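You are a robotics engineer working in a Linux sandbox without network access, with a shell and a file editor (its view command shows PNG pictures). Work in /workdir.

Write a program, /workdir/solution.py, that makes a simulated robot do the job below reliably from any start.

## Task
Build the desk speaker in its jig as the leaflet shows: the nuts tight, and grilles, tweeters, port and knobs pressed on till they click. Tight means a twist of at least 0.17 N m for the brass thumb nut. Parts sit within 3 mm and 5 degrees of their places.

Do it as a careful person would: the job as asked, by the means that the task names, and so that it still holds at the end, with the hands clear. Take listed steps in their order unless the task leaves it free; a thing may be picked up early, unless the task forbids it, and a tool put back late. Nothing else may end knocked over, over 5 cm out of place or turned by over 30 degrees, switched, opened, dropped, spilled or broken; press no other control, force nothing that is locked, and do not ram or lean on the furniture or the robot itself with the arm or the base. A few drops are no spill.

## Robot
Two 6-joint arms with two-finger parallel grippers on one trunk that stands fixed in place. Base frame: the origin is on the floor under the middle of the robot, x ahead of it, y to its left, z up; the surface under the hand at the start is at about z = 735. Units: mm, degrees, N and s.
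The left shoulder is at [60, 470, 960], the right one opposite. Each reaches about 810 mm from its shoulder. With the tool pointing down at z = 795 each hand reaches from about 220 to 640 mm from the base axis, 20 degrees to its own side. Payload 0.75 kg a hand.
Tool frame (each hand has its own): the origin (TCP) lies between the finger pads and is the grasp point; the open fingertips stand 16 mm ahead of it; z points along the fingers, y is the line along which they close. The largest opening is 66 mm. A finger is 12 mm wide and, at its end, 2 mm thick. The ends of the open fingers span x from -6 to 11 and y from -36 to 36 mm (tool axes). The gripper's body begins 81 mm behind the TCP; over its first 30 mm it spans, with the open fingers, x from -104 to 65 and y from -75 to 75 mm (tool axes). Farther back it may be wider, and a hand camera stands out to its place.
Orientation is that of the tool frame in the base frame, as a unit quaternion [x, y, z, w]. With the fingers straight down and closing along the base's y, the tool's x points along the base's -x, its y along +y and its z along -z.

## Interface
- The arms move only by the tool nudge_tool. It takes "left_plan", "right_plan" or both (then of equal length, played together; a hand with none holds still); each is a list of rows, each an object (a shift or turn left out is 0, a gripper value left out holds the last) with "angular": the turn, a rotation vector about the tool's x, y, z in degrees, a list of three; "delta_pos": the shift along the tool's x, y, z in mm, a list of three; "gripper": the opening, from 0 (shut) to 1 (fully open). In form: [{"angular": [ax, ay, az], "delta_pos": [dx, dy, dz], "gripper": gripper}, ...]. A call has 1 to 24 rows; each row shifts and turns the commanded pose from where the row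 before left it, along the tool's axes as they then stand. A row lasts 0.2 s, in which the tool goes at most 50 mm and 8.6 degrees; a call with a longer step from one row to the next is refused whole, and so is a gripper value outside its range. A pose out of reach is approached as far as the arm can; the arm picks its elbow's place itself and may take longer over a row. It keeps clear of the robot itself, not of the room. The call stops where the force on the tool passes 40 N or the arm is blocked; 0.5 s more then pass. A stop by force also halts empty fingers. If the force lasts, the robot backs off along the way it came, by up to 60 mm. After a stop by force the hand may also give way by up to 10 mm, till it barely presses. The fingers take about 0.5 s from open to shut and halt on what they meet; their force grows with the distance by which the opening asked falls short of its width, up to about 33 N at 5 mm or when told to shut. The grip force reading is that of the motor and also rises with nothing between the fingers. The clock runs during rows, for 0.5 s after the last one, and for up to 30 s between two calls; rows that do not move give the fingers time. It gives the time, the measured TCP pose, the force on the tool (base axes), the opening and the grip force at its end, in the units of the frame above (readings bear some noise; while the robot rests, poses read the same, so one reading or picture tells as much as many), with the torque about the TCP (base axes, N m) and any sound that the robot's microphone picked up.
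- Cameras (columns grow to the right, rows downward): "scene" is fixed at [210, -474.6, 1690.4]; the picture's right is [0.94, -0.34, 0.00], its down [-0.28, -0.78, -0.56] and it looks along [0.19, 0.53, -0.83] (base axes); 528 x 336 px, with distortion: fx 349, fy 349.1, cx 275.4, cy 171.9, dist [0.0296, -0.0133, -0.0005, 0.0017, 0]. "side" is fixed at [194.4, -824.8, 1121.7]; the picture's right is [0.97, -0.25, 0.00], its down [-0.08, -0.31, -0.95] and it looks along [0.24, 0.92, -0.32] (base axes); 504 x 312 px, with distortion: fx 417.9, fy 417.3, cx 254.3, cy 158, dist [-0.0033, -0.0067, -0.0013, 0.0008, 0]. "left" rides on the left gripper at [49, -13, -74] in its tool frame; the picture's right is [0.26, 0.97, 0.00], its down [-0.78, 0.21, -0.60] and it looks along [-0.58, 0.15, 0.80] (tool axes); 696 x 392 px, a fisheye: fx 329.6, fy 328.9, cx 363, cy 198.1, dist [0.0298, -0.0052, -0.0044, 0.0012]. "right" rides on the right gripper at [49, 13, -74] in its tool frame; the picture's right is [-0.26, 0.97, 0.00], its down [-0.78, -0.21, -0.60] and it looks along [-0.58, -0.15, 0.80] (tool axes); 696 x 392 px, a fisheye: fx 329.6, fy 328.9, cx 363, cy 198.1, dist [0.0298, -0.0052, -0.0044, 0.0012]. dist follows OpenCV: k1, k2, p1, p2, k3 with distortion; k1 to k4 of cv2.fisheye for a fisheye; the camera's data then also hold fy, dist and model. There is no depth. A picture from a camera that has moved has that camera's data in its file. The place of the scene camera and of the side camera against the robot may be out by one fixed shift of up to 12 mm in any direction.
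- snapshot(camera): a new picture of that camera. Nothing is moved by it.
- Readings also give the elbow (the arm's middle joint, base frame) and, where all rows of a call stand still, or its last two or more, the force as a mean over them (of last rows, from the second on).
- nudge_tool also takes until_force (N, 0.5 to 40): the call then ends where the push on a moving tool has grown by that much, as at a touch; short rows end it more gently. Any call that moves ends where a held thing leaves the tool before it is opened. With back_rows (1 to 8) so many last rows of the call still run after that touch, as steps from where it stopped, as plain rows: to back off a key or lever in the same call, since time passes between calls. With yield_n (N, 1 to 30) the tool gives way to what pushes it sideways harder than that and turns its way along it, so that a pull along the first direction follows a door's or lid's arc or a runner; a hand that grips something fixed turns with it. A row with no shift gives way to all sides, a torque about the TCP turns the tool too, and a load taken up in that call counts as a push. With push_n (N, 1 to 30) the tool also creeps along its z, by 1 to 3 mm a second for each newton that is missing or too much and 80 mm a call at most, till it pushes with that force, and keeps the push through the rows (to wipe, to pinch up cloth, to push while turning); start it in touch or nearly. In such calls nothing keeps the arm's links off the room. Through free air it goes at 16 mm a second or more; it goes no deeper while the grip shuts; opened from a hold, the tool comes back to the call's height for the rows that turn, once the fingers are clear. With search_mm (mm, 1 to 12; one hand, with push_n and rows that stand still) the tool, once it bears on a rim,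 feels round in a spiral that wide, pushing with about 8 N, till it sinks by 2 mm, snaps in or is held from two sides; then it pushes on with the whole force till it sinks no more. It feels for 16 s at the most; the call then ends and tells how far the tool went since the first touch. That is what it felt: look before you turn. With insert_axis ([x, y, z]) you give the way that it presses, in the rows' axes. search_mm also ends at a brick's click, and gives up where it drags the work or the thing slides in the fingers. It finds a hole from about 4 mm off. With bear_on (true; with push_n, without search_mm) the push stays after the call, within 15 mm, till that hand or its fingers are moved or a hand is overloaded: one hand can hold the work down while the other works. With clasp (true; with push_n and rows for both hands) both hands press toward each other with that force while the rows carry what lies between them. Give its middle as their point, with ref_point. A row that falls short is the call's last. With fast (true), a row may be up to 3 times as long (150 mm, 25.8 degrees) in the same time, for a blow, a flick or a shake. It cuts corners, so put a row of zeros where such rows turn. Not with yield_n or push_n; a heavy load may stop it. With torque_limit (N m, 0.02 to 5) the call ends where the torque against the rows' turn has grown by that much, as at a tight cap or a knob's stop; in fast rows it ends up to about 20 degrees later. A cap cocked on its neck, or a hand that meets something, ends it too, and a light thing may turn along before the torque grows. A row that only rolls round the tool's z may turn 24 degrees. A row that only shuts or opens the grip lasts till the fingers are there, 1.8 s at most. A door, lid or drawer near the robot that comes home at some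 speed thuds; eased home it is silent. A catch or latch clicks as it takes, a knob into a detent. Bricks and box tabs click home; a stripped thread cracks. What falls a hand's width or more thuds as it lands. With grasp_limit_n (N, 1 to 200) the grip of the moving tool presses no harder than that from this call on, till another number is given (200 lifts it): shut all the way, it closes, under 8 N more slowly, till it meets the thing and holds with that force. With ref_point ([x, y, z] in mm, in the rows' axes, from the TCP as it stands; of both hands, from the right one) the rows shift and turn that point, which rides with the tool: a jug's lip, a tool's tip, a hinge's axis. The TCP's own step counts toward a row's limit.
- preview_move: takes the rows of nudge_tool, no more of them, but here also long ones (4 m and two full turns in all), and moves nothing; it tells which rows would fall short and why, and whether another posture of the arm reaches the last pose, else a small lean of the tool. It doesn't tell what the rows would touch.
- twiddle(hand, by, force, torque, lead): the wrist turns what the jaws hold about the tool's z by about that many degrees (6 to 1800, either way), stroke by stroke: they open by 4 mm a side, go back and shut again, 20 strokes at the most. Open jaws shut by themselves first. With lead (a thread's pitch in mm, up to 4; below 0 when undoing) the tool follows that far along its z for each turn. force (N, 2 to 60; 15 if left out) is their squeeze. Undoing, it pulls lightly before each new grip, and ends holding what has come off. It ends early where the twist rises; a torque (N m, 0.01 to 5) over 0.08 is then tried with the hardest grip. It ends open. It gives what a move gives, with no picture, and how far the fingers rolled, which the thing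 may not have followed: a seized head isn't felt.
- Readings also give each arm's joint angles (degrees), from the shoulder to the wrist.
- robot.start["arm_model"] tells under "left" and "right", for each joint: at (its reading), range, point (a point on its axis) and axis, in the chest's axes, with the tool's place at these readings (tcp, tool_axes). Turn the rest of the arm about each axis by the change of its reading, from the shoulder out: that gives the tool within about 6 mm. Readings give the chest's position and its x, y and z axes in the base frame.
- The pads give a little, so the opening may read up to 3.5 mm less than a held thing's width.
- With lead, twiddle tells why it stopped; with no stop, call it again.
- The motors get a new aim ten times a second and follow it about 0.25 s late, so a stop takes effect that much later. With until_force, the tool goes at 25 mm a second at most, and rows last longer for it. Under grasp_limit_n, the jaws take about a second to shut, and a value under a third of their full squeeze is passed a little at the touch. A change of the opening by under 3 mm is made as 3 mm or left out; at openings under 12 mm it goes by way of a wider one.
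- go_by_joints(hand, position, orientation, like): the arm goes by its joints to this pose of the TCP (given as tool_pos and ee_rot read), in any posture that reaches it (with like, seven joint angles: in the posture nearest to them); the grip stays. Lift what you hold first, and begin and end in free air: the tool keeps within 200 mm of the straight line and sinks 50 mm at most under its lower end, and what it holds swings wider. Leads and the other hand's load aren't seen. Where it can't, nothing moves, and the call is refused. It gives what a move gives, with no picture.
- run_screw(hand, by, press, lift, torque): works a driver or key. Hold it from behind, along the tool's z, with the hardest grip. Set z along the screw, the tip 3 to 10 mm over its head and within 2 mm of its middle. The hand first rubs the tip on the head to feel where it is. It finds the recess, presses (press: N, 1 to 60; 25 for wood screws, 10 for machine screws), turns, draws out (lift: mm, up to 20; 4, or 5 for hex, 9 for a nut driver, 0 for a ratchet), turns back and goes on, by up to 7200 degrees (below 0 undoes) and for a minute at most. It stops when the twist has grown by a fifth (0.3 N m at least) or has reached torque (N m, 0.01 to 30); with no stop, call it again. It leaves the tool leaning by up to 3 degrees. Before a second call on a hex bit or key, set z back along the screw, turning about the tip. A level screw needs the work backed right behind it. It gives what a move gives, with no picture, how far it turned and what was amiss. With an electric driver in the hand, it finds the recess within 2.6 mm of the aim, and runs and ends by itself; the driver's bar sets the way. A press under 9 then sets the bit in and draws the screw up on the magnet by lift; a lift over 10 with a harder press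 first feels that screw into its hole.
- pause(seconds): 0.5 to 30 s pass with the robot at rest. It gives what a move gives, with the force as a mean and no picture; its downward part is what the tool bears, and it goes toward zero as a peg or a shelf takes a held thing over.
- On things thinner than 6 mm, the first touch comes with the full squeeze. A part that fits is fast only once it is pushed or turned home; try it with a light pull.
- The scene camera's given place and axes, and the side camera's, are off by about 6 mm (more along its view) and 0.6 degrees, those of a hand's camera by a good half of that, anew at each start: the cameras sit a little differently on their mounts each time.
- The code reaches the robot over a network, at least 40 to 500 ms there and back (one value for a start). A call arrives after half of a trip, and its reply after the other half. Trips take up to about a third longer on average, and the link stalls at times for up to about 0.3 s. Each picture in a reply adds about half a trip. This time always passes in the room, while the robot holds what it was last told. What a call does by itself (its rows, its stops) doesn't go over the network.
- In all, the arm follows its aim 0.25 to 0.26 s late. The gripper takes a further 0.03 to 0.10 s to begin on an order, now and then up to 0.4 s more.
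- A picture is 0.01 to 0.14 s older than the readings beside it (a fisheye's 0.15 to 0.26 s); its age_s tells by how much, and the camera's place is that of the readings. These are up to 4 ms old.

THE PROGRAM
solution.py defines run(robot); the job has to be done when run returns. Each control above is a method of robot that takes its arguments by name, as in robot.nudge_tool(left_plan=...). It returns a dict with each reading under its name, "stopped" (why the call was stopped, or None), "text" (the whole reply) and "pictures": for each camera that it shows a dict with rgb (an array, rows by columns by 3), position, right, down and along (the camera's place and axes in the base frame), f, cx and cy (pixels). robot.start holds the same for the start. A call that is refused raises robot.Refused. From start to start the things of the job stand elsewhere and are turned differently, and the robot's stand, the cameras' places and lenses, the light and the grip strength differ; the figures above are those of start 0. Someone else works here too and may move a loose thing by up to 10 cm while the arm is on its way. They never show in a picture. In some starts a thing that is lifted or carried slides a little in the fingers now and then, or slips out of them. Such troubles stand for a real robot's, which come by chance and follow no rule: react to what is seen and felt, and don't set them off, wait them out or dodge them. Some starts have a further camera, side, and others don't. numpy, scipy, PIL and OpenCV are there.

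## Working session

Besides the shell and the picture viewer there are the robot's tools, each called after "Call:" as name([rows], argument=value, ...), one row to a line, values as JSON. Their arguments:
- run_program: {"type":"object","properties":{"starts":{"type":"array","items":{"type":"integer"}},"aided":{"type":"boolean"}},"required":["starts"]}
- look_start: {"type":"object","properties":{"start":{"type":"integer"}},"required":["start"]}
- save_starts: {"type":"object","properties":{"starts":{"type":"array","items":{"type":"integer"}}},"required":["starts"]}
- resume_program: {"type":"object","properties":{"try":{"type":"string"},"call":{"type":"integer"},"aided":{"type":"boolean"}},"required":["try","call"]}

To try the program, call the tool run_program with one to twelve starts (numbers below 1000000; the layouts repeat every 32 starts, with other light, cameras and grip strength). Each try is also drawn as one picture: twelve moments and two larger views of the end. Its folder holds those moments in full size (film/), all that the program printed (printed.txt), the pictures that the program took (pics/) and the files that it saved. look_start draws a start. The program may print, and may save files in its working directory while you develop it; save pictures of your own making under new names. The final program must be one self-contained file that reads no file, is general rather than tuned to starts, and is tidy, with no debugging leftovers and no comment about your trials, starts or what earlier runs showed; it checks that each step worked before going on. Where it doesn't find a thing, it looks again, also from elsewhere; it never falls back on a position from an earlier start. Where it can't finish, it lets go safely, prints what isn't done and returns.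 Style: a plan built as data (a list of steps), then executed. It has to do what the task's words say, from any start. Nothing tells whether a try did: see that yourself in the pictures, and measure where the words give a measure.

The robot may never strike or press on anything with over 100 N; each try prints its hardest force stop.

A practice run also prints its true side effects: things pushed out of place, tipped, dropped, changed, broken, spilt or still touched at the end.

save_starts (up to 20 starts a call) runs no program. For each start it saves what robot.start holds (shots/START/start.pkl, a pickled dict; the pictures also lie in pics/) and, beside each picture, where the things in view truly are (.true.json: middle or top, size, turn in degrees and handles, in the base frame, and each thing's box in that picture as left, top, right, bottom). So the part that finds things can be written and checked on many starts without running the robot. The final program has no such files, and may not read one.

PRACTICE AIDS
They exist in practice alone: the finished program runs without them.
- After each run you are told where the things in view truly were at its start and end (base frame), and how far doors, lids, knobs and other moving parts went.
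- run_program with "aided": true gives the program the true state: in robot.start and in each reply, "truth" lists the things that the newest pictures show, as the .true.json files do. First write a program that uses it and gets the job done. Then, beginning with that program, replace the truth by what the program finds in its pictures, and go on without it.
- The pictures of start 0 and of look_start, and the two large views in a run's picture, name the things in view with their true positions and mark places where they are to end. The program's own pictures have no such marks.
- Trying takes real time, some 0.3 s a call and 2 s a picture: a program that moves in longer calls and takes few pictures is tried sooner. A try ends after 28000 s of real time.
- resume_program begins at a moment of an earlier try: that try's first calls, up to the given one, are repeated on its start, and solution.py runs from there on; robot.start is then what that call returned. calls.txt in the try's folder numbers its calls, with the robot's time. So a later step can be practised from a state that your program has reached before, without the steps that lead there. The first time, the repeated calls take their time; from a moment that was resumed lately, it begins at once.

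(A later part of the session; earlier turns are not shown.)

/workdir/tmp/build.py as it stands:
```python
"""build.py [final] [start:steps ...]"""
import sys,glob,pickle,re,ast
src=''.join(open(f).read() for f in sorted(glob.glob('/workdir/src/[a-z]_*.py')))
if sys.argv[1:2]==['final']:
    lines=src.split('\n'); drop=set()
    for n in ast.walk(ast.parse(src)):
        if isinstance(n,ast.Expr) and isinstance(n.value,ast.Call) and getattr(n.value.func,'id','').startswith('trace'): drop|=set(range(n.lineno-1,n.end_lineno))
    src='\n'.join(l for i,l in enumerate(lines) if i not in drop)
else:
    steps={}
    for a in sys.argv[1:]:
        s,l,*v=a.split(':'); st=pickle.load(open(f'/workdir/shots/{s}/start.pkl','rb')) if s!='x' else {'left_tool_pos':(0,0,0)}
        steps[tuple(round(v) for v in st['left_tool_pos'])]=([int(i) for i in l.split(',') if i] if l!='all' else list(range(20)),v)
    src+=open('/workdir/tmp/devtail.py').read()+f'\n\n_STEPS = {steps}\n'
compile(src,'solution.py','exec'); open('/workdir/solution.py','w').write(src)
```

```bash
cd /workdir; cat src/k_hand.py src/l_work.py src/m_run.py
```

```text
# ---------------------------------------------------------------------------------------------
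# Taking a part, and feeling it into its seat
# ---------------------------------------------------------------------------------------------

CAUGHT = 2.4  # a part that stays this far above where it was sent has caught on something
SCRUB_FORCE, SCRUB_DRAG = 2.6, 2.0
WALL_FORCE = 0.35
LONGEST_DESCENT = 24.0  # of the open fingers, before it is checked that nothing is in their way
PRESSED_IN = 1.8  # by this much the readings take a hand to be too low after it has pressed
LANES = (0, 1.5, 0, -1.5, -3, -1, 1, 3, 1, -2)


class Handler(Scout):
    @property
    def held(self):
        """The pose of the held part."""
        return self.arms.tool(self.hold.side) @ inv(self.hold.G)

    @property
    def foot(self):
        """The middle of the held part's underside, in tool axes."""
        return inv(self.hold.G)[:3, 3]

    @property
    def missed(self):
        """Whether the fingers have shut on nothing."""
        return self.arms.width(self.hold.side) < 0.6 * self.hold.grip.width

    def height_over(self, T):
        return (self.held - T)[2, 3]

    def felt(self, target):
        """The target, shifted level to under the held part."""
        return shifted(target, (self.held - target)[:3, 3] * (1, 1, 0))

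    def carry(self, T, speed, rest=2):
        """Takes the held part to a pose. Tells whether nothing stopped it."""
        return self.arms.go(self.hold.side, T @ self.hold.G, speed, rest=rest)

    def settle(self, T):
        """Brings the held part over a pose more closely than one move does."""
        aim = T
        for _ in range(4):
            ran = self.carry(aim, CREEP)
            miss = (T - self.held)[:3, 3] * (1, 1, 0)
            trace("settle", twist_between(T, self.held, T[:3, 3]))
            if not ran or np.linalg.norm(miss) < 0.6:
                return
            aim = shifted(aim, 0.4 * miss)

    def grasp(self, part, hold, goal):
        """Brings the open fingers down to a pose and shuts them on the part. Tells whether they hold it."""
        arms, kind, side, width = self.arms, part.kind, hold.side, hold.grip.width
        clear = (arms.tool(side) - goal)[2, 3]
        for height in np.linspace(clear, 0, int(clear / LONGEST_DESCENT) + 2)[1:]:
            arms.go(side, lifted(goal, height), 2 * CREEP, rest=2)
            miss = (inv(lifted(goal, height)) @ arms.tool(side))[:3, 3]
            trace("down", miss)
            if miss[2] < (-6 if height else -4):
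                arms.rise(side, clear - height + 7)
                return False
        arms.play(Motion(arms, side).grip(0), grasp_limit_n=kind.squeeze)
        trace("shut", arms.width(side), arms.reply[side + "_grip_force"], (inv(goal) @ arms.tool(side))[:3, 3])
        if not 0.6 * width < arms.width(side) < width + 3:
            self.open_and_rise(side, max(width, arms.width(side)) + RELEASE_SLACK, clear + 7)
            return False
        self.hold, hold.G = hold, hold.G @ pose(miss * (1, 0, 1))
        arms.load[side], arms.gripped[side] = (kind.weight, apply(inv(hold.G), kind.middle)), arms.width(side)
        return True

    def pick(self, part, leg):
        arms, hold, kind, side = self.arms, leg.hold, part.kind, leg.hold.side
        part.T, arms.anchored[side] = part.T @ leg.first_turn, False
        self.bench.awkward.append(part.T @ hold.G)
        found = self.sight(self.look_over(part, hold), part, 30, 6.0)
        if found:
            self.close_in(side, lifted(part.T @ hold.G, kind.height - hold.grip.point[2] + 8), hold.grip.width + PICK_SLACK)
            found = not (kind.round or kind.tilt) or self.sight(arms.look(side), part, 10, 2.0)
        if not (found and self.grasp(part, hold, part.T @ hold.G)):
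            raise Lost("the fingers did not get hold of it" if found else "it is not where it was")
        self.bench.awkward.pop()
        hold.G, hold.planned = leg.last_turn @ hold.G, leg.last_turn @ hold.planned
        arms.rise(side, 25)

    def open_and_rise(self, side, opening, height):
        """Eases off whatever the hand bears, opens it and lifts it clear."""
        arms = self.arms
        arms.unload(side)
        here = arms.tool(side)
        motion = Motion(arms, side).to(here).rest(1).grip(opening)
        arms.play(motion.through(sum(paced(arms.path(side, here, lifted(here, height)), GENTLE), [])))

    def let_go(self, part):
        hold, part.T, self.hold = self.hold, self.held, None
        top = max(part.T[2, 3] + part.kind.height, self.bench.relief(part).top_under(part.T[:3, 3]))
        self.open_and_rise(hold.side, hold.grip.width + RELEASE_SLACK,
                           top + 10 - apply(self.arms.tool(hold.side), TIP)[2])

    def feed(self, target, floor, free=()):
        """Lowers the held part by steps to a height over a pose, with long ones through the free heights.

        Tells whether it got there without catching."""
        while True:
            height = self.height_over(target)
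            stride = min(14, height - free[0]) if free and free[0] + 4.5 < height < free[1] else 4.5
            height = max(floor, height - stride)
            ran = self.carry(lifted(target, height), max(CREEP, stride / 2))
            trace("feed", height, twist_between(target, self.held, target[:3, 3]))
            if not ran or self.height_over(target) > height + CAUGHT:
                return False
            if height == floor:
                return True

    def rubbing(self, target, radius, lanes):
        """Rubs the held part about on what it has caught on. Gives lane by lane its sinking and its last stroke's length.

        The arm is stiff only toward its shoulder, so the strokes go that way while their lane drifts aside."""
        side, caught = self.hold.side, self.height_over(target)
        if not self.arms.anchored[side]:
            return
        self.arms.play(Motion(self.arms, side).to(lifted(target, caught) @ self.hold.G, -SCRUB_FORCE * UP, self.foot).rest(2))
        trace("lean", twist_between(target, self.held, target[:3, 3]))
        yield caught - self.height_over(target), np.inf
        out = unit((target[:3, 3] - SHOULDER[side]) * (1, 1, 0))
        aside = np.cross(UP, out)
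        lane, bias, last = (self.held - target)[:3, 3] @ aside, 0.0, np.inf
        for count, goal in enumerate(lanes):
            motion = Motion(self.arms, side)
            turn = upright(0, 0, 0, np.degrees(1.2 / radius) * np.sin(2.4 * count) if radius else 0)
            for row in range(9):
                way = (-1) ** (count + row // 3)
                swing = way * (2 * (row % 3) - 1) / 3 * (1.6 + 0.12 * count)
                T = shifted(target, swing * out + (bias + lane + (goal - lane) * (row + 1) / 9) * aside + caught * UP)
                motion.to(T @ turn @ self.hold.G, way * SCRUB_DRAG * out - SCRUB_FORCE * UP, self.foot)
            if not (self.arms.anchored[side] and self.arms.play(motion)):
                return
            offset = (self.held - target)[:3, 3]
            trace("scrub", goal, offset @ aside, offset @ out, offset[2], twist_between(target, self.held, target[:3, 3])[3:])
            yield caught - offset[2], abs(offset @ out - last)
            lane, bias, last = goal, np.clip(bias + 0.6 * (goal - offset @ aside), -4, 4), offset @ out

    def work_down(self, kind, target, floor, enough, free=()):
        """Feeds the held part down, rubbing it about where it catches above the height that is enough.

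        Gives the pose that it then is over, or None where it doesn't go on."""
        for _ in range(6):
            if self.feed(target, floor, free) or self.height_over(target) <= enough:
                return target
            lanes = self.rubbing(target, 0 if kind.round else kind.radius, () if kind is DIVIDER else LANES)
            if not any(sinking > 2 for sinking, _ in lanes):
                break
            target = self.felt(target)
        return None

    def line_up(self, part, step):
        """Brings the held part to just over its first touch. Gives the pose that it is to be let go at, as seen."""
        seen = None
        for _ in range(4):
            view = self.arms.look(self.hold.side)
            self.see_held(view, part)
            fit = self.see_host(view)
            if fit and (seen is None or fit.count > seen.count / 2):
                seen = fit
            if seen is None:
                raise Trouble("the cabinet does not show")
            ready = lifted(seen.T @ step.release @ step.slant.pose(), step.entry + 6)
            miss = twist_between(self.held, ready, ready[:3, 3])
            trace("line up", miss)
            if np.linalg.norm(miss[:2]) < 3 and -8 < miss[2] < 2.5 and np.linalg.norm(miss[3:]) < 2.0:
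                break
            self.carry(ready, GENTLE, rest=3)
        return seen.T @ step.release

    def dip(self, part, step, target):
        """Puts the part's lowest corner in, brings that up to the walls, and rights the part about it.

        Gives the seat's pose as felt, or None where the corner doesn't go in."""
        slant, depth = step.slant, step.entry - step.slant.depth
        if slant is SQUARE:
            return target
        if self.work_down(part.kind, target @ slant.pose(), depth, depth + CAUGHT) is None:
            return None
        off_wall = unit(target[:3, :3] @ slant.shift)
        aside = np.cross(UP, off_wall)
        target = shifted(target, apply(self.held - target @ slant.pose(), slant.corner) @ aside * aside)
        trace("corner in", twist_between(target @ slant.pose(), self.held, apply(target, slant.corner) + depth * UP))
        poses = [lifted(target @ slant.pose(*shares), depth) @ self.hold.G for shares in slant.righting]
        self.arms.play(Motion(self.arms, self.hold.side).through(poses, -WALL_FORCE * off_wall, self.foot).rest(2))
        trace("dipped", twist_between(target, self.held, target[:3, 3] + depth * UP))
        return self.felt(target)

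    def insert(self, part, step):
        """Works the held part down into its seat, with a new look for each try. Gives the seat's pose as seen."""
        for _ in range(3):
            aimed = self.line_up(part, step)
            target = self.dip(part, step, aimed)
            if target is not None:
                target = self.work_down(part.kind, target, -2.0, min(6.5, 0.55 * step.entry), (8, step.entry - 7))
            if target is not None:
                return aimed
            self.back_out(aimed, step)
        raise Trouble("it does not go in")

    def back_out(self, target, step):
        self.arms.rise(self.hold.side, step.entry + 12 - self.height_over(target), 2 * CREEP, rest=3)
        self.arms.anchor(self.hold.side)

    def square(self, part):
        """Levels a divider in the grip, and feels how far it stands out, by pressing its edge on the cabinet's end wall."""
        hold, side = self.hold, self.hold.side
        hold.G = turned(hold.G, hold.planned[:3, :3] @ hold.G[:3, :3].T, apply(hold.G, PINCH))
        wall = self.bench.cabinet @ pose((0, MIRROR[side] * END_WALL, RIM))
        self.travel(side, lifted(wall, 18) @ hold.G, part)
        self.feed(wall, -16.0, (6, 30))
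        self.arms.press(side, (9,), PINCH, 8 * wall[:3, 0])
        trace("squared", twist_between(wall, self.held, wall[:3, 3]))
        if abs(self.height_over(wall)) < 18:
            hold.G = lifted(hold.G, self.height_over(wall) + PRESSED_IN)
        self.arms.rise(side, 20)


# ---------------------------------------------------------------------------------------------
# Fixing the parts
# ---------------------------------------------------------------------------------------------

GRIP_PRESSES, TIP_PRESSES = (11, 17), (14, 22, 28, 33)
THREAD_LEAD, THREAD_BEGINS = 0.85, 6.1
FREE_STROKE, MOST_DRIFT, FIRST_TURN_FORCE = 5.0, 2.5, 4.0
IDLE_TWIST, BEARING_TWIST = 0.06, 0.1
# The twist is read with some scatter: a nut is tight once one reading has reached the first of these, or two the second, ...
TIGHT_TWISTS = (0.35, 0.3, 0.27, 0.25, 0.23, 0.22, 0.21, 0.2)
FIRM_SQUEEZE = 14
SLOT_AIMS = (0, 2, -2, 4, -4)
FAR_END_LOW = pose(R=rot_y(1))  # pushed near its other end, a divider can't jam that way round
PAD_TOP, PAD_GAP, PAD_SLACKS = 23.5, 49.5, (1.2, 1.3, 1.5, 1.7, 2.0, 2.4, 2.8)
SWEEP_SPEED = 6.0
MOST_TRIES, MOST_SWEEPS = 12, 5


def sits(kind, seat, T, slack, most_turn=5.0):
    """Whether a part at T counts as in its seat, as far as one picture can tell."""
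    twist = twist_between(seat, T, apply(seat, kind.middle))
    aside, turn, tilt = (np.linalg.norm(twist[axes]) for axes in ([0, 1], [3, 4, 5], [3, 4]))
    return aside < slack and abs(twist[2]) < 3.7 and turn < most_turn and np.radians(tilt) * kind.radius < 5


def tight(twists):
    return any(twist >= least for twist, least in zip(sorted(twists, reverse=True), TIGHT_TWISTS))


class Builder(Handler):
    def set_down(self, part, step):
        self.see_held(self.arms.look(self.hold.side), part)
        target = self.bench.cabinet @ step.seat
        self.feed(target, -3.5, (4, 40))
        target = self.felt(target)
        self.let_go(part)
        part.T = target

    def tip_down(self, part, step):
        self.feed(self.bench.cabinet @ step.seat, -2.0, (4, 40))
        self.let_go(part)

    def sweep(self, part, step):
        """Lowers the amplifier into the lane and pushes along it, as long as the hand keeps up."""
        arms, side, cabinet = self.arms, self.hold.side, self.bench.cabinet
        self.see_held(arms.look(side), part)
        if not self.feed(cabinet @ step.release, SWEEP_HEIGHT, (18, RIM + 20)):
            raise Trouble("it does not get down behind the cabinet")
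        runs = np.linspace(0, step.length, int(step.length / SWEEP_SPEED) + 2)[1:]
        for stage in np.array_split(runs, len(runs) // 7 + 1):
            poses = [cabinet @ step.along(run, SWEEP_HEIGHT) for run in stage]
            ran = arms.play(Motion(arms, side).through([T @ self.hold.G for T in poses]).rest(1))
            lag = step.way * (poses[-1] - self.held)[1, 3]
            trace("sweep", stage[-1], twist_between(poses[-1], self.held, poses[-1][:3, 3]), arms.reply[side + "_force"])
            if not ran or lag > SWEEP_GAP:
                break
        self.carry(shifted(self.held, -SWEEP_GAP * step.way * cabinet[:3, 1]), 2 * CREEP, rest=0)
        arms.rise(side, 30)

    def find_seated(self, part, step, hold):
        """Looks at a part that has been let go. Gives its seat's pose and its own as they show."""
        part.T, hold.G = self.bench.cabinet @ step.seat, hold.planned
        seen = self.see_seated(self.look_over(part, hold), part, step.seat)
        if seen is None:
            raise Lost("it is not in its seat")
        return seen

    def check(self, part, step, hold):
        if not sits(part.kind, *self.find_seated(part, step, hold), step.slack):
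            raise Trouble("it sits askew")

    def leave(self, part, step):
< truncated lines 296-379 >
...    snapped = arms.press(side, TIP_PRESSES, corner)
            arms.rise(side, 15)
            arms.anchor(side)
            if snapped:
                return
        raise Trouble("it does not click")

    def swing(self, motion, T, start, end, force=NO_FORCE):
        """Adds the rows that turn the hand clockwise about a nut at T, from one angle to another."""
        def path(s):
            return T @ upright(0, 0, 0, -start - s * (end - start)) @ self.hold.G
        speed = 22 - 0.2 * abs(self.hold.pitch)
        return motion.through(sum(paced(path, TRAVEL, speed), []), force, self.foot)

    def stroke(self, T, start, force, squeeze):
        """Turns the nut at T from an angle to the stroke's end. Gives its axis as it has drawn the hand aside, or None."""
        arms, side, before = self.arms, self.hold.side, self.held
        across = unit(arms.tool(side)[:3, 1] * (1, 1, 0))
        motion = self.swing(Motion(arms, side, True).grip(0), T, start, self.hold.stroke, -force * UP)
        ran = arms.play(motion.rest(2), grasp_limit_n=squeeze)
        drawn, along, turn = (self.held - before)[:3, 3], np.cross(across, UP), np.radians(self.hold.stroke)
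        trace("stroke", (T - self.bench.cabinet)[2, 3] - FACE, arms.twist(side), drawn, arms.width(side))
        if not ran or start or self.missed:
            return None
        off = drawn @ along / (1 - np.cos(turn))
        return before[:3, 3] + off * along + (drawn @ across - off * np.sin(turn)) * across

    def find_stud(self, part, step):
        """Sets the nut on its stud and rubs it about till the stud holds it, or the thread's jolt stops the arm.

        Gives its seat's pose as seen."""
        arms, side = self.arms, self.hold.side
        for _ in range(3):
            target = self.line_up(part, step)
            arms.unload(side)
            self.settle(lifted(target, step.entry + 2.5))
            if arms.anchored[side]:
                self.feed(target, 3.0)
            trace("dropped", twist_between(target, self.held, target[:3, 3]), arms.width(side))
            if any(stroke < FREE_STROKE for _, stroke in self.rubbing(target, 0, LANES)) or not arms.anchored[side]:
                if self.missed or self.height_over(target) < step.entry + 6:
                    return target
            self.back_out(target, step)
            if self.missed:
                raise Lost("it slipped out of the fingers")
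        raise Trouble("it does not get on its stud")

    def regrip(self, T, angle):
        """Opens the fingers and turns them back round the nut, by way of the free air after a stop or a miss."""
        arms, side, opening = self.arms, self.hold.side, self.hold.grip.width + PICK_SLACK
        if arms.anchored[side] and not self.missed:
            arms.play(self.swing(Motion(arms, side, True).grip(opening), T, angle, 0).rest(2))
            if arms.anchored[side] and abs(self.height_over(T)) < 3.5:
                return
        arms.play(Motion(arms, side).grip(opening))
        arms.rise(side, 20)
        arms.anchor(side, anew=True)
        self.carry(lifted(T, 20), TRAVEL)
        self.carry(T, 2 * CREEP, rest=3)

    def tighten(self, T, idle):
        """Turns the nut on by small steps in the hardest grip, as long as it may be bearing and the fingers stay on it.

        idle: the twist that the wrist reads on a free nut. Gives the angle, and the twists beyond that."""
        arms, side, stroke = self.arms, self.hold.side, self.hold.stroke
        for squeeze in (NUT.squeeze, FULL_SQUEEZE):
            arms.play(Motion(arms, side).grip(0), grasp_limit_n=squeeze)
        angle, twists, gripped = 0.0, [0.0], self.held
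        while arms.anchored[side] and angle < (stroke if max(twists) > BEARING_TWIST else min(50, stroke)):
            angle += 4 if twists[-1] > BEARING_TWIST else 10
            if arms.play(Motion(arms, side).to(T @ upright(0, 0, 0, -angle) @ self.hold.G).rest(1)) and not self.missed:
                twists.append(arms.twist(side) - idle)
            trace("tighten", angle, arms.twist(side) - idle, twist_between(T, self.held, T[:3, 3]), arms.width(side))
            gripped = self.held if angle <= 10 else gripped
            if self.missed or tight(twists) or (max(twists) > BEARING_TWIST and distance(self.held, gripped) > MOST_DRIFT):
                break
        return angle, twists

    def nut_rise(self, part, seat, missed):
        """How much higher than thought the nut stands on its stud, as far as one picture is to be believed."""
        seen = self.see_seated(self.arms.look(self.hold.side), part, seat)
        if distance(*seen) > 7 if seen else missed:
            self.let_go(part)
            raise Lost("it has fallen off its stud")
        return 0.7 * (seen[1] - seen[0])[2, 3] if seen else 0

    def run_down(self, part, step, seat, height, angle=0, axes=()):
        """Turns the nut down stroke by stroke in a light grip. Near the end each stroke begins by tightening.

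        angle: how far the hand is turned so far. axes: where the nut's axis has been felt."""
        arms, hold, side, stroke = self.arms, self.hold, self.hold.side, self.hold.stroke
        hold.G, idle, twists, axes = hold.planned, [IDLE_TWIST], [], list(axes)
        for count in range(5000 // stroke + 6):
            felt = np.median([axis for axis in axes if axis is not None] or [seat[:3, 3]], axis=0)
            centred, missed = shifted(seat, (felt - seat[:3, 3]) * min(1, stroke / 180) * (1, 1, 0)), self.missed
            trace("centred", (centred - seat)[:2, 3])
            self.regrip(lifted(centred, height), angle)
            if missed or count % (450 // stroke) == 0:
                height += self.nut_rise(part, lifted(step.seat, height), missed)
            T, angle, latest = lifted(centred, np.clip(height, 0, step.entry)), 0, [0.0]
            if height < 2 or count * stroke > 2600 or missed:
                angle, latest = self.tighten(T, np.median(idle))
            twists += latest
            if tight(twists):
                return self.let_go(part)
            if angle < stroke and arms.anchored[side] and not self.missed and max(latest) < 1.6 * BEARING_TWIST:
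                axes.append(self.stroke(T, angle, SCRUB_FORCE * (height > 5), FIRM_SQUEEZE if angle else NUT.squeeze))
                idle += [arms.twist(side)] * (axes[-1] is not None)
                angle = stroke
            height = max(0, height - THREAD_LEAD * angle / 360)
        self.let_go(part)
        raise Trouble("it does not get tight")

    def screw_on(self, part, step):
        """Puts the nut on its stud, gives it a first turn before the fingers open, and runs it down."""
        target, side = self.find_stud(part, step), self.hold.side
        if not self.arms.anchored[side]:
            return self.run_down(part, step, target, THREAD_BEGINS)
        seat = self.felt(target)
        axis = self.stroke(lifted(seat, self.height_over(target)), 0, FIRST_TURN_FORCE, NUT.squeeze)
        self.run_down(part, step, seat, THREAD_BEGINS - 1, self.hold.stroke, [axis])

    def resume(self, part, step):
        """Goes on with a nut that stands on its stud already."""
        planner = Planner(self.bench, part)
        holds = planner.giving(planner.holds, step)
        if not holds:
            raise Trouble("the nut is out of reach")
        hold = min(holds, key=lambda hold: holds[hold][0])
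        hold.G = hold.planned = holds[hold][1] @ hold.G
        seat, T = self.find_seated(part, step, hold)
        self.close_in(hold.side, lifted(seat, 30) @ hold.G, hold.grip.width + PICK_SLACK)
        host, self.hold = self.see_host(self.arms.look(hold.side), part), hold
        seat, height = host.T @ step.seat if host else seat, np.clip((T - seat)[2, 3], 0, THREAD_BEGINS)
        self.carry(lifted(seat, height), 2 * CREEP)
        self.run_down(part, step, seat, height)

    def choose(self, step, parts):
        """The part that suits a step best, and its first carry."""
        seat = self.bench.cabinet @ step.seat
        part, leg = min(((part, Planner(self.bench, part).first_leg(step)) for part in parts),
                        key=lambda pair: pair[1].cost + distance(pair[0].T, seat) / 300)
        if leg.hold is None:
            raise Trouble(f"the {step.kind.name} is out of reach")
        trace("LEG", step.kind.name, leg.cost, leg.step.finish, leg.hold.side, leg.hold.pitch, leg.hold.stroke, part.T[:3, 3],
              yaw_and_tilt(part.T @ leg.first_turn @ leg.hold.G)[0], (self.bench.cabinet @ leg.step.seat)[:3, 3],
              yaw_and_tilt(self.bench.cabinet @ leg.step.release @ leg.last_turn @ leg.hold.G)[0])
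        return part, leg

    def put_back(self, part, T):
        """Takes the held part back to where it was picked up."""
        self.travel(self.hold.side, lifted(T, 25) @ self.hold.G, part)
        self.see_held(self.arms.look(self.hold.side), part)
        self.work_down(part.kind, T, -3.5, 6)
        self.let_go(part)
        part.T = T

    def put_down(self):
        """Lowers what a hand may still hold till it rests, and lets it go there."""
        if self.hold:
            self.feed(shifted(self.held, -self.height_over(upright(0, 0, TABLE)) * UP), -3.5)
            hold, self.hold = self.hold, None
            self.open_and_rise(hold.side, hold.grip.width + RELEASE_SLACK, 40)

    def attempt(self, part, leg):
        """One carry. A part that doesn't go in, or has served as a tool, is put back."""
        self.pick(part, leg)
        source = part.T @ inv(leg.last_turn)
        try:
            self.travel(leg.hold.side, leg.step.approach(self.bench.cabinet) @ leg.hold.G, part)
            getattr(self, leg.step.finish)(part, leg.step)
        except Lost:
            raise
        except Trouble:
            if self.hold:
                self.bench.awkward.append(self.bench.cabinet @ leg.step.release @ leg.hold.planned)
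                self.put_back(part, source)
            raise
        if self.hold:
            self.put_back(part, source)

    def recover(self, part, kind):
        """Finds a part again that is no longer where, or how, it was thought to be."""
        near = (self.held if self.hold else part.T)[:3, 3]
        if self.hold and self.arms.gripped[self.hold.side]:
            with suppress(Lost):
                self.put_down()
        self.hold = None
        self.bench.parts.remove(part)
        return self.look_for(kind, near)

    def perform(self, step):
        """Does a step, trying again with the same part where something goes wrong. Gives the part."""
        parts, self.bench.awkward = self.bench.loose(step.kind) or [self.look_for(step.kind)], []
        for _ in range(MOST_TRIES):
            part, leg = self.choose(step, parts)
            lost = part.kind is not step.kind
            try:
                if part.kind is NUT and distance(part.T, self.bench.cabinet @ step.seat) < 4:
                    self.resume(part, step)
                    return part
                self.attempt(part, leg)
                if leg.step is step:
                    return part
            except Trouble as trouble:
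                trace("LOST" if isinstance(trouble, Lost) else "TROUBLE", step.kind.name, trouble)
                lost = lost or isinstance(trouble, Lost) or self.hold
            parts = [self.recover(part, step.kind) if lost else part]
        raise Trouble(f"the {step.kind.name} could not be brought to its place")

    def prepare(self, plan):
        """Bares the battery, and sweeps out what lies behind the cabinet, where the fingers would not get at them."""
        bench = self.bench
        if step := uncovering(bench):
            self.perform(step)
            bench.find_parts([self.look_along(side) for side in SIDES])
        for _ in range(MOST_SWEEPS):
            step = best_sweep(bench, plan)
            if step is None:
                break
            trace("SWEEP", step.way, yaw_of(step.seat), step.seat[:2, 3], step.length, [(part.kind.name, T[:2, 3].round().tolist()) for part, T in step.loads.items()])
            self.perform(step)
            bench.parts = [part for part in bench.parts if part not in step.loads]
            bench.find_parts([self.look_along(side) for side in SIDES])
        self.bench.awkward = []

    def fit(self, step):
        self.bench.mark_fitted(self.perform(step), step.seat)

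    def withdraw(self):
        """Takes both hands clear."""
        with suppress(Trouble):
            self.put_down()
        for side in SIDES:
            with suppress(Trouble):
                self.travel(side, parking(side), rest=0)


# ---------------------------------------------------------------------------------------------
# The plan, in the leaflet's order
# ---------------------------------------------------------------------------------------------

# The fingers have room beside the battery only while they lean away from the near wall.
LEANING = Slant((18.5, 0, 0), (0, 15, 0), (-0.7, 0, 0))
# A pad is let fall the last bit, from a hand that leans away from the divider.
PAD_RELEASES = {s: Slant((0, 0, 0), (-4 * s, 0, 0), (0, 0, 12)) for s in SIGNS}
TO_THE_WALL = [(1, 0.5), (1, 0), (1, -0.2), (0.85, -0.2), (0.7, -0.3)]
BATTERY_CORNER = Slant((18.5, 33, 0), (-4, 0, 0), (-2, -3, 0), 5,
                       TO_THE_WALL + [(0.55, -0.4), (0.4, -0.5), (0.2, -0.5), (0, -0.5)])
# A divider's far end swings to and fro as it comes down, to find its slot.
DIVIDER_CORNER = Slant((-60.4, 0, 0), (0, -8, 0), (2.5, 0, 0), 11,
                       TO_THE_WALL + [(0.6 - 0.6 * row / 16, -0.6, 2 * np.sin(row * np.pi / 4)) for row in range(17)])

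PLAN = [
    Step(BATTERY, (-26, 0, FLOOR), 7.5, "lay_in", release=LEANING, slant=BATTERY_CORNER, hover=(0, 0, 28)),
    Step(AMPLIFIER, (31, 0, FLOOR), 9.0, "lay_in", hover=(-3, 0, 28)),
    Step(DIVIDER, (0, -42, FLOOR), 61.0, "slide_in", slant=DIVIDER_CORNER, stop=(0, 42, FLOOR)),
    Step(DIVIDER, (0, 42, FLOOR), 61.0, "slide_in", slant=DIVIDER_CORNER),
    *[Step(PAD, (0, s * 84.5, FLOOR), 49.0, "bed_down", release=PAD_RELEASES[s]) for s in (-1, 1)],
    Step(BAFFLE, (0, 0, RIM), 20.0, "lay_in", hover=(36, 0, 28), slack=8),
    *[Step(NUT, (x, y, FACE), 8.3, "screw_on", hover=(0, 0, 22)) for x, y in STUDS],
    *[Step(DRIVER, (-18, y, FACE - 21), 21.0, "lay_in") for y in (78, -78)],
    *[Step(GRILLE, (-18, y, FACE), 9.0, "click_in") for y in (78, -78)],
    Step(PORT, (-26, 0, FACE - 35.4), 35.4, "click_in"),
    *[Step(TWEETER, (38, y, FACE - 10.5), 10.5, "click_in") for y in (78, -78)],
    *[Step(KNOB, (39, y, FACE + 1), 10.0, "click_in") for y in (16, -16)],
]


def run(robot):
    builder, left = Builder(robot), list(PLAN)
    try:
        builder.survey()
        builder.prepare(PLAN)
        while left:
            builder.fit(left[0])
            left.pop(0)
    except Trouble as trouble:
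        print(f"Stopped: {trouble}. Not fitted: {', '.join(step.kind.name for step in left)}.")
    builder.withdraw()
```

```bash
cd /workdir; sed -n 68,160p src/l_work.py; cd tmp; python build.py; timeout 500 python mock.py 0 2>&1 | tail -5; grep -E "^[0-9]+ [0-9]+s (LEG|LOST|TROUBLE|FAILED|SWEEP)" /tmp/mock/trace.txt | cut -c1-150
```

```text
        return seen

    def check(self, part, step, hold):
        if not sits(part.kind, *self.find_seated(part, step, hold), step.slack):
            raise Trouble("it sits askew")

    def leave(self, part, step):
        """Lets the part go, and makes sure that it sits in its seat."""
        hold = self.hold
        self.let_go(part)
        self.check(part, step, hold)

    def lay_in(self, part, step):
        self.insert(part, step)
        self.leave(part, step)

    def bed_down(self, part, step):
        """Lays a pad in. Nothing guides it, so it is shifted by its top till it lies true."""
        hold, lean, allowance = self.hold, step.release[:3, :3], np.zeros(3)
        cramped = np.clip((abs(hold.pitch) - 14) / 10, 0, 1)  # slanting fingers are wider between the walls
        aimed = self.insert(part, step)
        self.settle(aimed)
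        host = self.see_host(self.arms.look(hold.side))
        if host and distance(host.T @ step.release, aimed) < 7:
            self.settle(shifted(aimed, (host.T @ step.release - aimed)[:3, 3] * (1, 1, 0)))
        self.let_go(part)
        for count, slack in enumerate(PAD_SLACKS):
            seat, T = self.find_seated(part, step, hold)
            if sits(PAD, seat, T, max(slack, 2.4 * cramped), 3.5):
                return
            allowance -= (count > 0) * np.clip((T - seat)[:3, 3], -3, 3) * (0.5, 0.5, 0)
            hold.G = lifted(hold.planned, PAD_TOP + cramped - hold.grip.point[2])
            goal = turned(T @ hold.G, lean, apply(T @ hold.G, TIP))
            self.close_in(hold.side, lifted(goal, 14), PAD_GAP - 1.5 * cramped)
            if self.grasp(part, hold, goal):
                self.arms.rise(hold.side, 4.5, CREEP)
                self.settle(shifted(seat, allowance) @ pose((0, 0, 4.5), lean))
                self.let_go(part)
            elif cramped:
                break
        self.check(part, step, hold)

    def enter_slots(self, part, step, aimed):
        """Gets a divider's ends into their slots, the near one first. Gives how many are in, and the seat's pose."""
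        target = self.dip(part, step, aimed)
        if target is None:
            return 0, aimed
        if not self.feed(target, step.entry - 17):
            return 1, target
        self.see_swing(self.arms.look(self.hold.side), part, target @ inv(step.seat))
        far_end = apply(inv(target) @ self.held, -step.slant.corner)
        trace("far end", far_end)
        return 1 + (far_end[2] < step.entry - 9), target

    def slide_in(self, part, step):
        """Slides a divider down its slots. After a catch it is levelled anew, and aimed otherwise."""
        hold, catches = self.hold, [0, 0]
        for _ in range(2 * len(SLOT_AIMS) - 1):
            aimed = self.line_up(part, step)
            near, far = (SLOT_AIMS[count % len(SLOT_AIMS)] for count in catches)
            aim = turned(pose((0, near, 0)), rot_z(np.degrees(far / part.kind.size[0])), step.slant.corner)
            ends, target = self.enter_slots(part, step, aimed @ aim)
            if ends == 2:
                self.work_down(part.kind, target @ FAR_END_LOW, -2.0, 8, (8, step.entry - 22))
                trace("slide from", self.height_over(target))
                return self.leave(part, step)
            catches[ends] += 1
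            trace("catches", catches)
            self.back_out(aimed, step)
            self.square(part)
            self.travel(hold.side, step.approach(self.bench.cabinet) @ hold.G, part)
        raise Trouble("it does not go in")

    def click_in(self, part, step):
        """Pushes the part home in the grip, or else with the fingertips on its rim."""
        arms, side = self.arms, self.hold.side
        snaps = arms.snaps
        self.insert(part, step)
        R = arms.tool(side)[:3, :3]
        corner = TIP + np.array([TIP_HALF_WIDTH * np.clip(-R[2, 0] / 0.1, -1, 1), 0, 0])
        top = pose(apply(self.held, part.kind.level * UP) - R @ corner, R)
        snapped = arms.snaps > snaps or arms.press(side, GRIP_PRESSES, self.foot)
        self.let_go(part)
        if snapped:
            return
        trace("unsnapped", arms.play(Motion(arms, side).rest(2)), self.see_seated(arms.look(side), part, step.seat))
        for _ in range(2):
            arms.go(side, lifted(top, 5), GENTLE, opening=part.kind.rim, rest=1)
            arms.go(side, lifted(top, -2.5), CREEP, rest=1)
            trace("on top", twist_between(top, arms.tool(side), apply(top, corner)), arms.width(side))
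            snapped = arms.press(side, TIP_PRESSES, corner)
            arms.rise(side, 15)
            arms.anchor(side)
tweeter [39.02 77.31 68.2 ] 53.0 0.0
tweeter [ 38.98 -77.89  68.2 ] -74.9 0.0
port [-24.85  -1.12  43.3 ] 45.0 0.0
knob [ 39.72 -16.56  79.7 ] 0.1 0.0
knob [39.97 15.56 79.7 ] 60.0 0.0
18 36s LEG battery 2.03 lay_in left 0 0 [319.4 265.6 735.0] 19.95 [454.4 129.6 743.1] -89.97
42 78s TROUBLE battery it sits askew
42 78s FAILED battery the battery is out of reach
42 78s LEG amplifier 2.97 lay_in left 20 0 [321.8 64.3 735.0] 9.99 [511.4 129.6 743.1] 0.03
66 120s LEG divider 0.77 slide_in left 0 0 [549.5 384.8 740.0] -89.99 [480.4 87.6 743.1] 0.03
99 180s TROUBLE divider it sits askew
99 180s LEG divider 0.36 slide_in left 0 0 [481.6 87.3 794.2] -0.23 [480.4 87.6 743.1] 0.03
103 184s LOST divider it is not where it was
109 192s LEG divider 4.24 slide_in left 0 0 [476.7 84.6 742.8] -0.05 [480.4 87.6 743.1] 0.03
142 249s TROUBLE divider it sits askew
142 249s LEG divider 5.42 slide_in left 20 0 [481.7 87.5 793.8] -0.13 [480.4 87.6 743.1] 0.03
146 253s LOST divider it is not where it was
152 262s FAILED divider the divider could not be brought to its place
152 262s LEG divider 0.31 slide_in left 0 0 [476.7 84.6 742.8] -0.01 [480.4 171.6 743.1] 0.03
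185 318s TROUBLE divider it sits askew
185 318s LEG divider 0.26 slide_in left 0 0 [481.0 170.8 739.2] -0.16 [480.4 171.6 743.1] 0.03
218 373s TROUBLE divider it sits askew
218 373s LEG divider 0.26 slide_in left 0 0 [479.0 170.5 750.5] -0.24 [480.4 171.6 743.1] 0.03
252 427s LEG pad 4.60 bed_down left 8 0 [540.1 490.4 735.0] 8.53 [480.4 45.1 743.1] -0.25
284 479s LEG pad 1.19 bed_down left 0 0 [544.0 578.1 735.0] 12.33 [480.4 214.1 743.1] 0.03
315 530s LEG baffle 3.20 lay_in left 8 0 [410.5 457.7 755.0] -90.00 [480.4 129.6 804.0] -89.97
342 574s LEG nut 3.56 screw_on left 0 240 [355.3 -9.51 735.0] -0.00 [430.4 249.6 813.0] 90.03
390 650s LEG nut 5.07 screw_on left 16 225 [344.8 -84.3 735.0] -60.00 [530.4 249.7 813.0] 90.03
469 769s LEG nut 7.76 screw_on right 16 105 [402.4 -45.0 735.0] 90.00 [430.5 9.61 813.0] 105.03
522 848s LEG nut 13.42 screw_on right 32 60 [403.2 -278.4 735.0] -60.00 [530.5 9.65 813.0] 75.03
605 968s LEG driver 3.71 lay_in left 28 0 [341.1 -150.3 735.0] -60.00 [462.4 207.6 792.0] -89.97
631 1013s LEG driver 3.15 lay_in right 24 0 [528.3 -332.5 735.0] -45.00 [462.4 51.6 792.0] 45.03
659 1061s LEG grille 5.41 set_down right 0 0 [458.4 -125.1 735.0] 45.00 [315.4 -20.0 735.0] 60.00
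676 1086s LEG grille 0.41 click_in left 0 0 [315.5 -19.6 735.0] -60.00 [462.4 207.6 813.0] -29.97
700 1128s LEG grille 4.37 click_in right 24 0 [301.5 -252.5 735.0] -60.00 [462.4 51.6 813.0] 45.03
723 1168s LEG port 5.59 set_down right 0 0 [303.7 -345.5 735.0] 30.00 [340.4 0.00 735.0] 60.00
741 1196s LEG port 0.00 click_in left 0 0 [340.7 0.43 735.0] -60.00 [454.4 129.6 777.6] -44.97
766 1239s LEG tweeter 5.57 set_down right 0 0 [500.7 -223.3 735.0] 30.00 [315.4 -20.0 735.0] 60.00
783 1267s LEG tweeter 0.57 click_in left 0 0 [315.7 -19.5 735.0] -60.00 [518.4 207.6 802.5] 30.03
814 1321s LEG tweeter 6.63 click_in right 40 0 [494.4 -272.2 735.0] 90.00 [518.4 51.6 802.5] 15.03
846 1375s LEG knob 5.33 set_down right 0 0 [566.8 -193.2 735.0] 30.00 [315.4 20.0 735.0] 60.00
865 1405s LEG knob 0.33 click_in left 0 0 [315.7 20.3 735.0] -60.00 [519.4 145.6 814.0] -29.97
888 1445s LEG knob 8.18 set_down right 16 0 [550.7 -85.3 735.0] 45.00 [340.4 40.0 735.0] 30.00
906 1477s LEG knob 1.39 click_in left 8 0 [340.6 40.1 735.0] -90.00 [519.4 113.6 814.0] -74.97
```

```bash
cd /workdir; grep -E "^[0-9]+ [0-9]+s (LEG|LOST|TROUBLE|FAILED|SWEEP|catches)" runs/018_start36/trace.txt | cut -c1-150 | head -40; cd tmp; cat ct.py | head -30; cat ov.py; cat tt.py
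```

```text
18 34s LEG battery 4.45 lay_in left 16 0 [280.0 182.7 735.0] 86.28 [449.1 30.3 743.1] -87.94
44 120s LEG amplifier 3.25 lay_in left 20 0 [311.0 55.2 735.0] -36.28 [506.1 30.2 743.1] -0.06
69 168s LEG divider 2.91 slide_in left 16 0 [543.2 282.3 740.0] -90.32 [475.0 -11.7 743.1] -0.06
86 208s catches [0, 1]
107 251s catches [0, 2]
127 292s catches [0, 3]
145 326s catches [1, 3]
166 367s catches [1, 4]
186 409s catches [1, 5]
206 450s catches [1, 6]
226 491s catches [1, 7]
247 534s catches [1, 8]
269 580s TROUBLE divider it does not go in
269 580s LEG divider 6.91 slide_in left 16 0 [542.6 285.9 740.0] -90.01 [475.0 -11.7 743.1] -0.06
274 589s LOST divider the fingers did not get hold of it
277 595s LEG divider 7.51 slide_in left 16 0 [546.2 285.4 743.4] 89.89 [475.0 -11.7 743.1] -0.06
296 641s catches [0, 1]
316 683s catches [0, 2]
346 741s TROUBLE divider it sits askew
346 741s LEG divider 8.39 slide_in right 24 0 [473.1 -11.5 802.3] 0.01 [475.0 -11.7 743.1] -0.06
349 752s LOST divider it is not where it was
352 758s FAILED divider the divider is out of reach
352 758s LEG divider 0.65 slide_in left 0 0 [587.2 282.1 740.0] -90.32 [475.1 72.3 743.1] -0.06
383 825s LEG pad 7.12 set_down left 0 0 [555.5 473.9 735.0] -3.77 [285.1 0.00 735.0] -90.00
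398 862s LEG pad 2.06 bed_down right 0 0 [285.4 -1.22 735.0] 90.00 [475.0 -54.2 743.1] -0.06
462 985s LEG pad 2.35 bed_down left 0 0 [576.3 402.3 735.0] 7.47 [475.2 114.8 743.1] -0.06
508 1077s LEG baffle 2.99 lay_in left 8 0 [404.9 359.1 755.0] -90.02 [475.1 30.3 804.0] -90.06
523 1108s LOST baffle it slipped out of the fingers
568 1202s FAILED baffle no baffle is to be seen
568 1202s LEG nut 4.74 screw_on left 8 225 [259.3 -107.8 735.0] -90.00 [425.2 150.3 813.0] 74.94
621 1366s LEG nut 5.24 screw_on left 16 180 [314.6 -109.4 735.0] -60.00 [525.2 150.2 813.0] 59.94
624 1374s LOST nut it is not where it was
628 1384s LEG nut 5.31 screw_on left 8 195 [253.2 -109.6 735.0] -90.00 [525.2 150.2 813.0] 59.94
635 1402s LOST nut the fingers did not get hold of it
640 1413s LEG nut 5.95 screw_on left 16 180 [253.2 -109.8 735.3] -120.00 [525.2 150.2 813.0] 59.94
704 1588s LEG nut 3.29 screw_on right 0 240 [510.8 -363.9 735.0] 15.00 [424.9 -89.7 813.0] 164.94
769 1758s LEG nut 7.83 screw_on right 16 105 [462.7 -402.1 735.0] 105.00 [524.9 -89.8 813.0] 89.94
778 1775s LOST nut it slipped out of the fingers
782 1783s LEG nut 7.80 screw_on right 16 105 [467.3 -400.6 733.0] 105.00 [524.9 -89.8 813.0] 89.94
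789 1800s LOST nut it slipped out of the fingers
"""ct.py run_start [from [to]] : compact trace"""
import sys,re
r=sys.argv[1]; a=int(sys.argv[2]) if len(sys.argv)>2 else 0; b=int(sys.argv[3]) if len(sys.argv)>3 else 10**9
out=[];cur=''
def nums(s): return [float(x) for x in re.findall(r'-?\d+\.?\d*',s)]
def f(v): return ' '.join(('%.1f'%x).replace('-0.0','0').replace('0.0','0') if abs(x)<.05 else ('%.1f'%x if abs(x)<100 else '%.0f'%x) for x in v)
for l in open(f'/workdir/runs/{r}/trace.txt'):
    m=re.match(r'(\d+) (\d+)s (.*)',l)
    if not m: continue
    c,t,s=int(m[1]),m[2],m[3]
    if not a<=c<=b: continue
    w=s.split()[0]; n=nums(s)
    if w in('places','kind','calibrate','calibration','mount','cabinet','host','down','lean') or 'go_by_j' in s and w=='SAID': continue
    if w=='feed': cur+=' f%.0f/%.0f'%(n[0],n[3]); continue
    if w=='scrub': cur+=' s%.0f'%n[3]; continue
    if w=='held':
        big=max(map(abs,n[2:8]))>2 or (n[8]>n[0]+.12)
        if big: cur+=' held(%.2f %s)'%((n[8],f(n[9:])) if n[8]>n[0]+.12 else (n[0],f(n[2:8])))
        continue
    if w=='line': cur+=' L'; continue
    if w=='shut': cur+=' shut%.1f'%n[0]; continue
    if w=='sight': cur+=' sight(q%.2f %s)'%(n[2],f(n[3:6]+n[8:])); continue
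    if w=='dipped': cur+=' dip(%s)'%f(n[:3]); continue
    if w=='press': cur+=' p%.0f/%.1f'%(n[0],n[3]); continue
    if w=='stroke': cur+=' st(%.1f %.2f)'%(n[0],n[1]); continue
    if w=='tighten': cur+=' t%.0f/%.2f'%(n[0],n[1]); continue
    if w=='seated': cur+=' seat(q%.2f %s)'%(n[2],f(n[3:])); continue
    if w=='CHECK': continue
    s=re.sub(r'(-?\d+\.\d)\d',r'\1',s)
    if w=='LEG': out.append(cur); cur='%d %ss %s'%(c,t,s[4:150])
import sys,cv2,numpy as np
# ov.py run cols name... (overlay jpgs; optional crop via env C=x0,y0,x1,y1 ; scale S)
import os
run=sys.argv[1]; cols=int(sys.argv[2]); ims=[]
S=float(os.environ.get('S',0.6)); C=os.environ.get('C')
import glob
for n in sys.argv[3:]:
    r=run
    if '/' in n: r,n=n.split('/'); r=run.split('_')[0]+'_start'+r
    num,_,tag=n.partition('_')
    f=sorted(glob.glob(f'/workdir/runs/{r}/o{int(num):04d}_{tag}*.jpg'))[-1]
    im=cv2.imread(f)
    if C: x0,y0,x1,y1=map(int,C.split(',')); im=im[y0:y1,x0:x1]
    im=cv2.resize(im,None,fx=S,fy=S,interpolation=cv2.INTER_AREA)
    cv2.putText(im,r[-2:].strip('t')+' '+os.path.basename(f)[1:-4],(4,16),0,.5,(0,255,255),1,cv2.LINE_AA); ims.append(im)
while len(ims)%cols: ims.append(ims[0]*0)
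cv2.imwrite('/workdir/tmp/a.png',np.vstack([np.hstack(ims[i:i+cols]) for i in range(0,len(ims),cols)]))
"""tt.py run from to name... : truth of the things that move, per call, with the arm's force"""
import pickle,sys,numpy as np
r,a,b=sys.argv[1],int(sys.argv[2]),int(sys.argv[3]); names=sys.argv[4:]
L=pickle.load(open(f'/workdir/runs/{r}/log.pkl','rb')); n=0; last=set()
for e in L:
    if 'name' not in e: continue
    n+=1
    if 'reply' not in e or n>b: continue
    R=e['reply']; now={(t['name'].split()[-1],*map(int,t['centre']),int(t['yaw']),t['tilt']) for t in R.get('truth',[]) if not names or any(x in t['name'] for x in names)}
    if n>=a:
        s=[s for s in('left','right') if s+'_plan' in e['kw']]
        arm=' '.join('%s p%s F%s w%.1f'%(x[0],np.round(R[x+'_tool_pos']).astype(int).tolist(),np.round(R[x+'_force']).astype(int).tolist(),R[x+'_width']) for x in s).replace(', ',' ')
        if now-last or '-a' in names: print(n,arm or e['name'],' '.join(str(x).replace("'",'').replace(', ',' ') for x in sorted(now-last)))
    last=now or last
```

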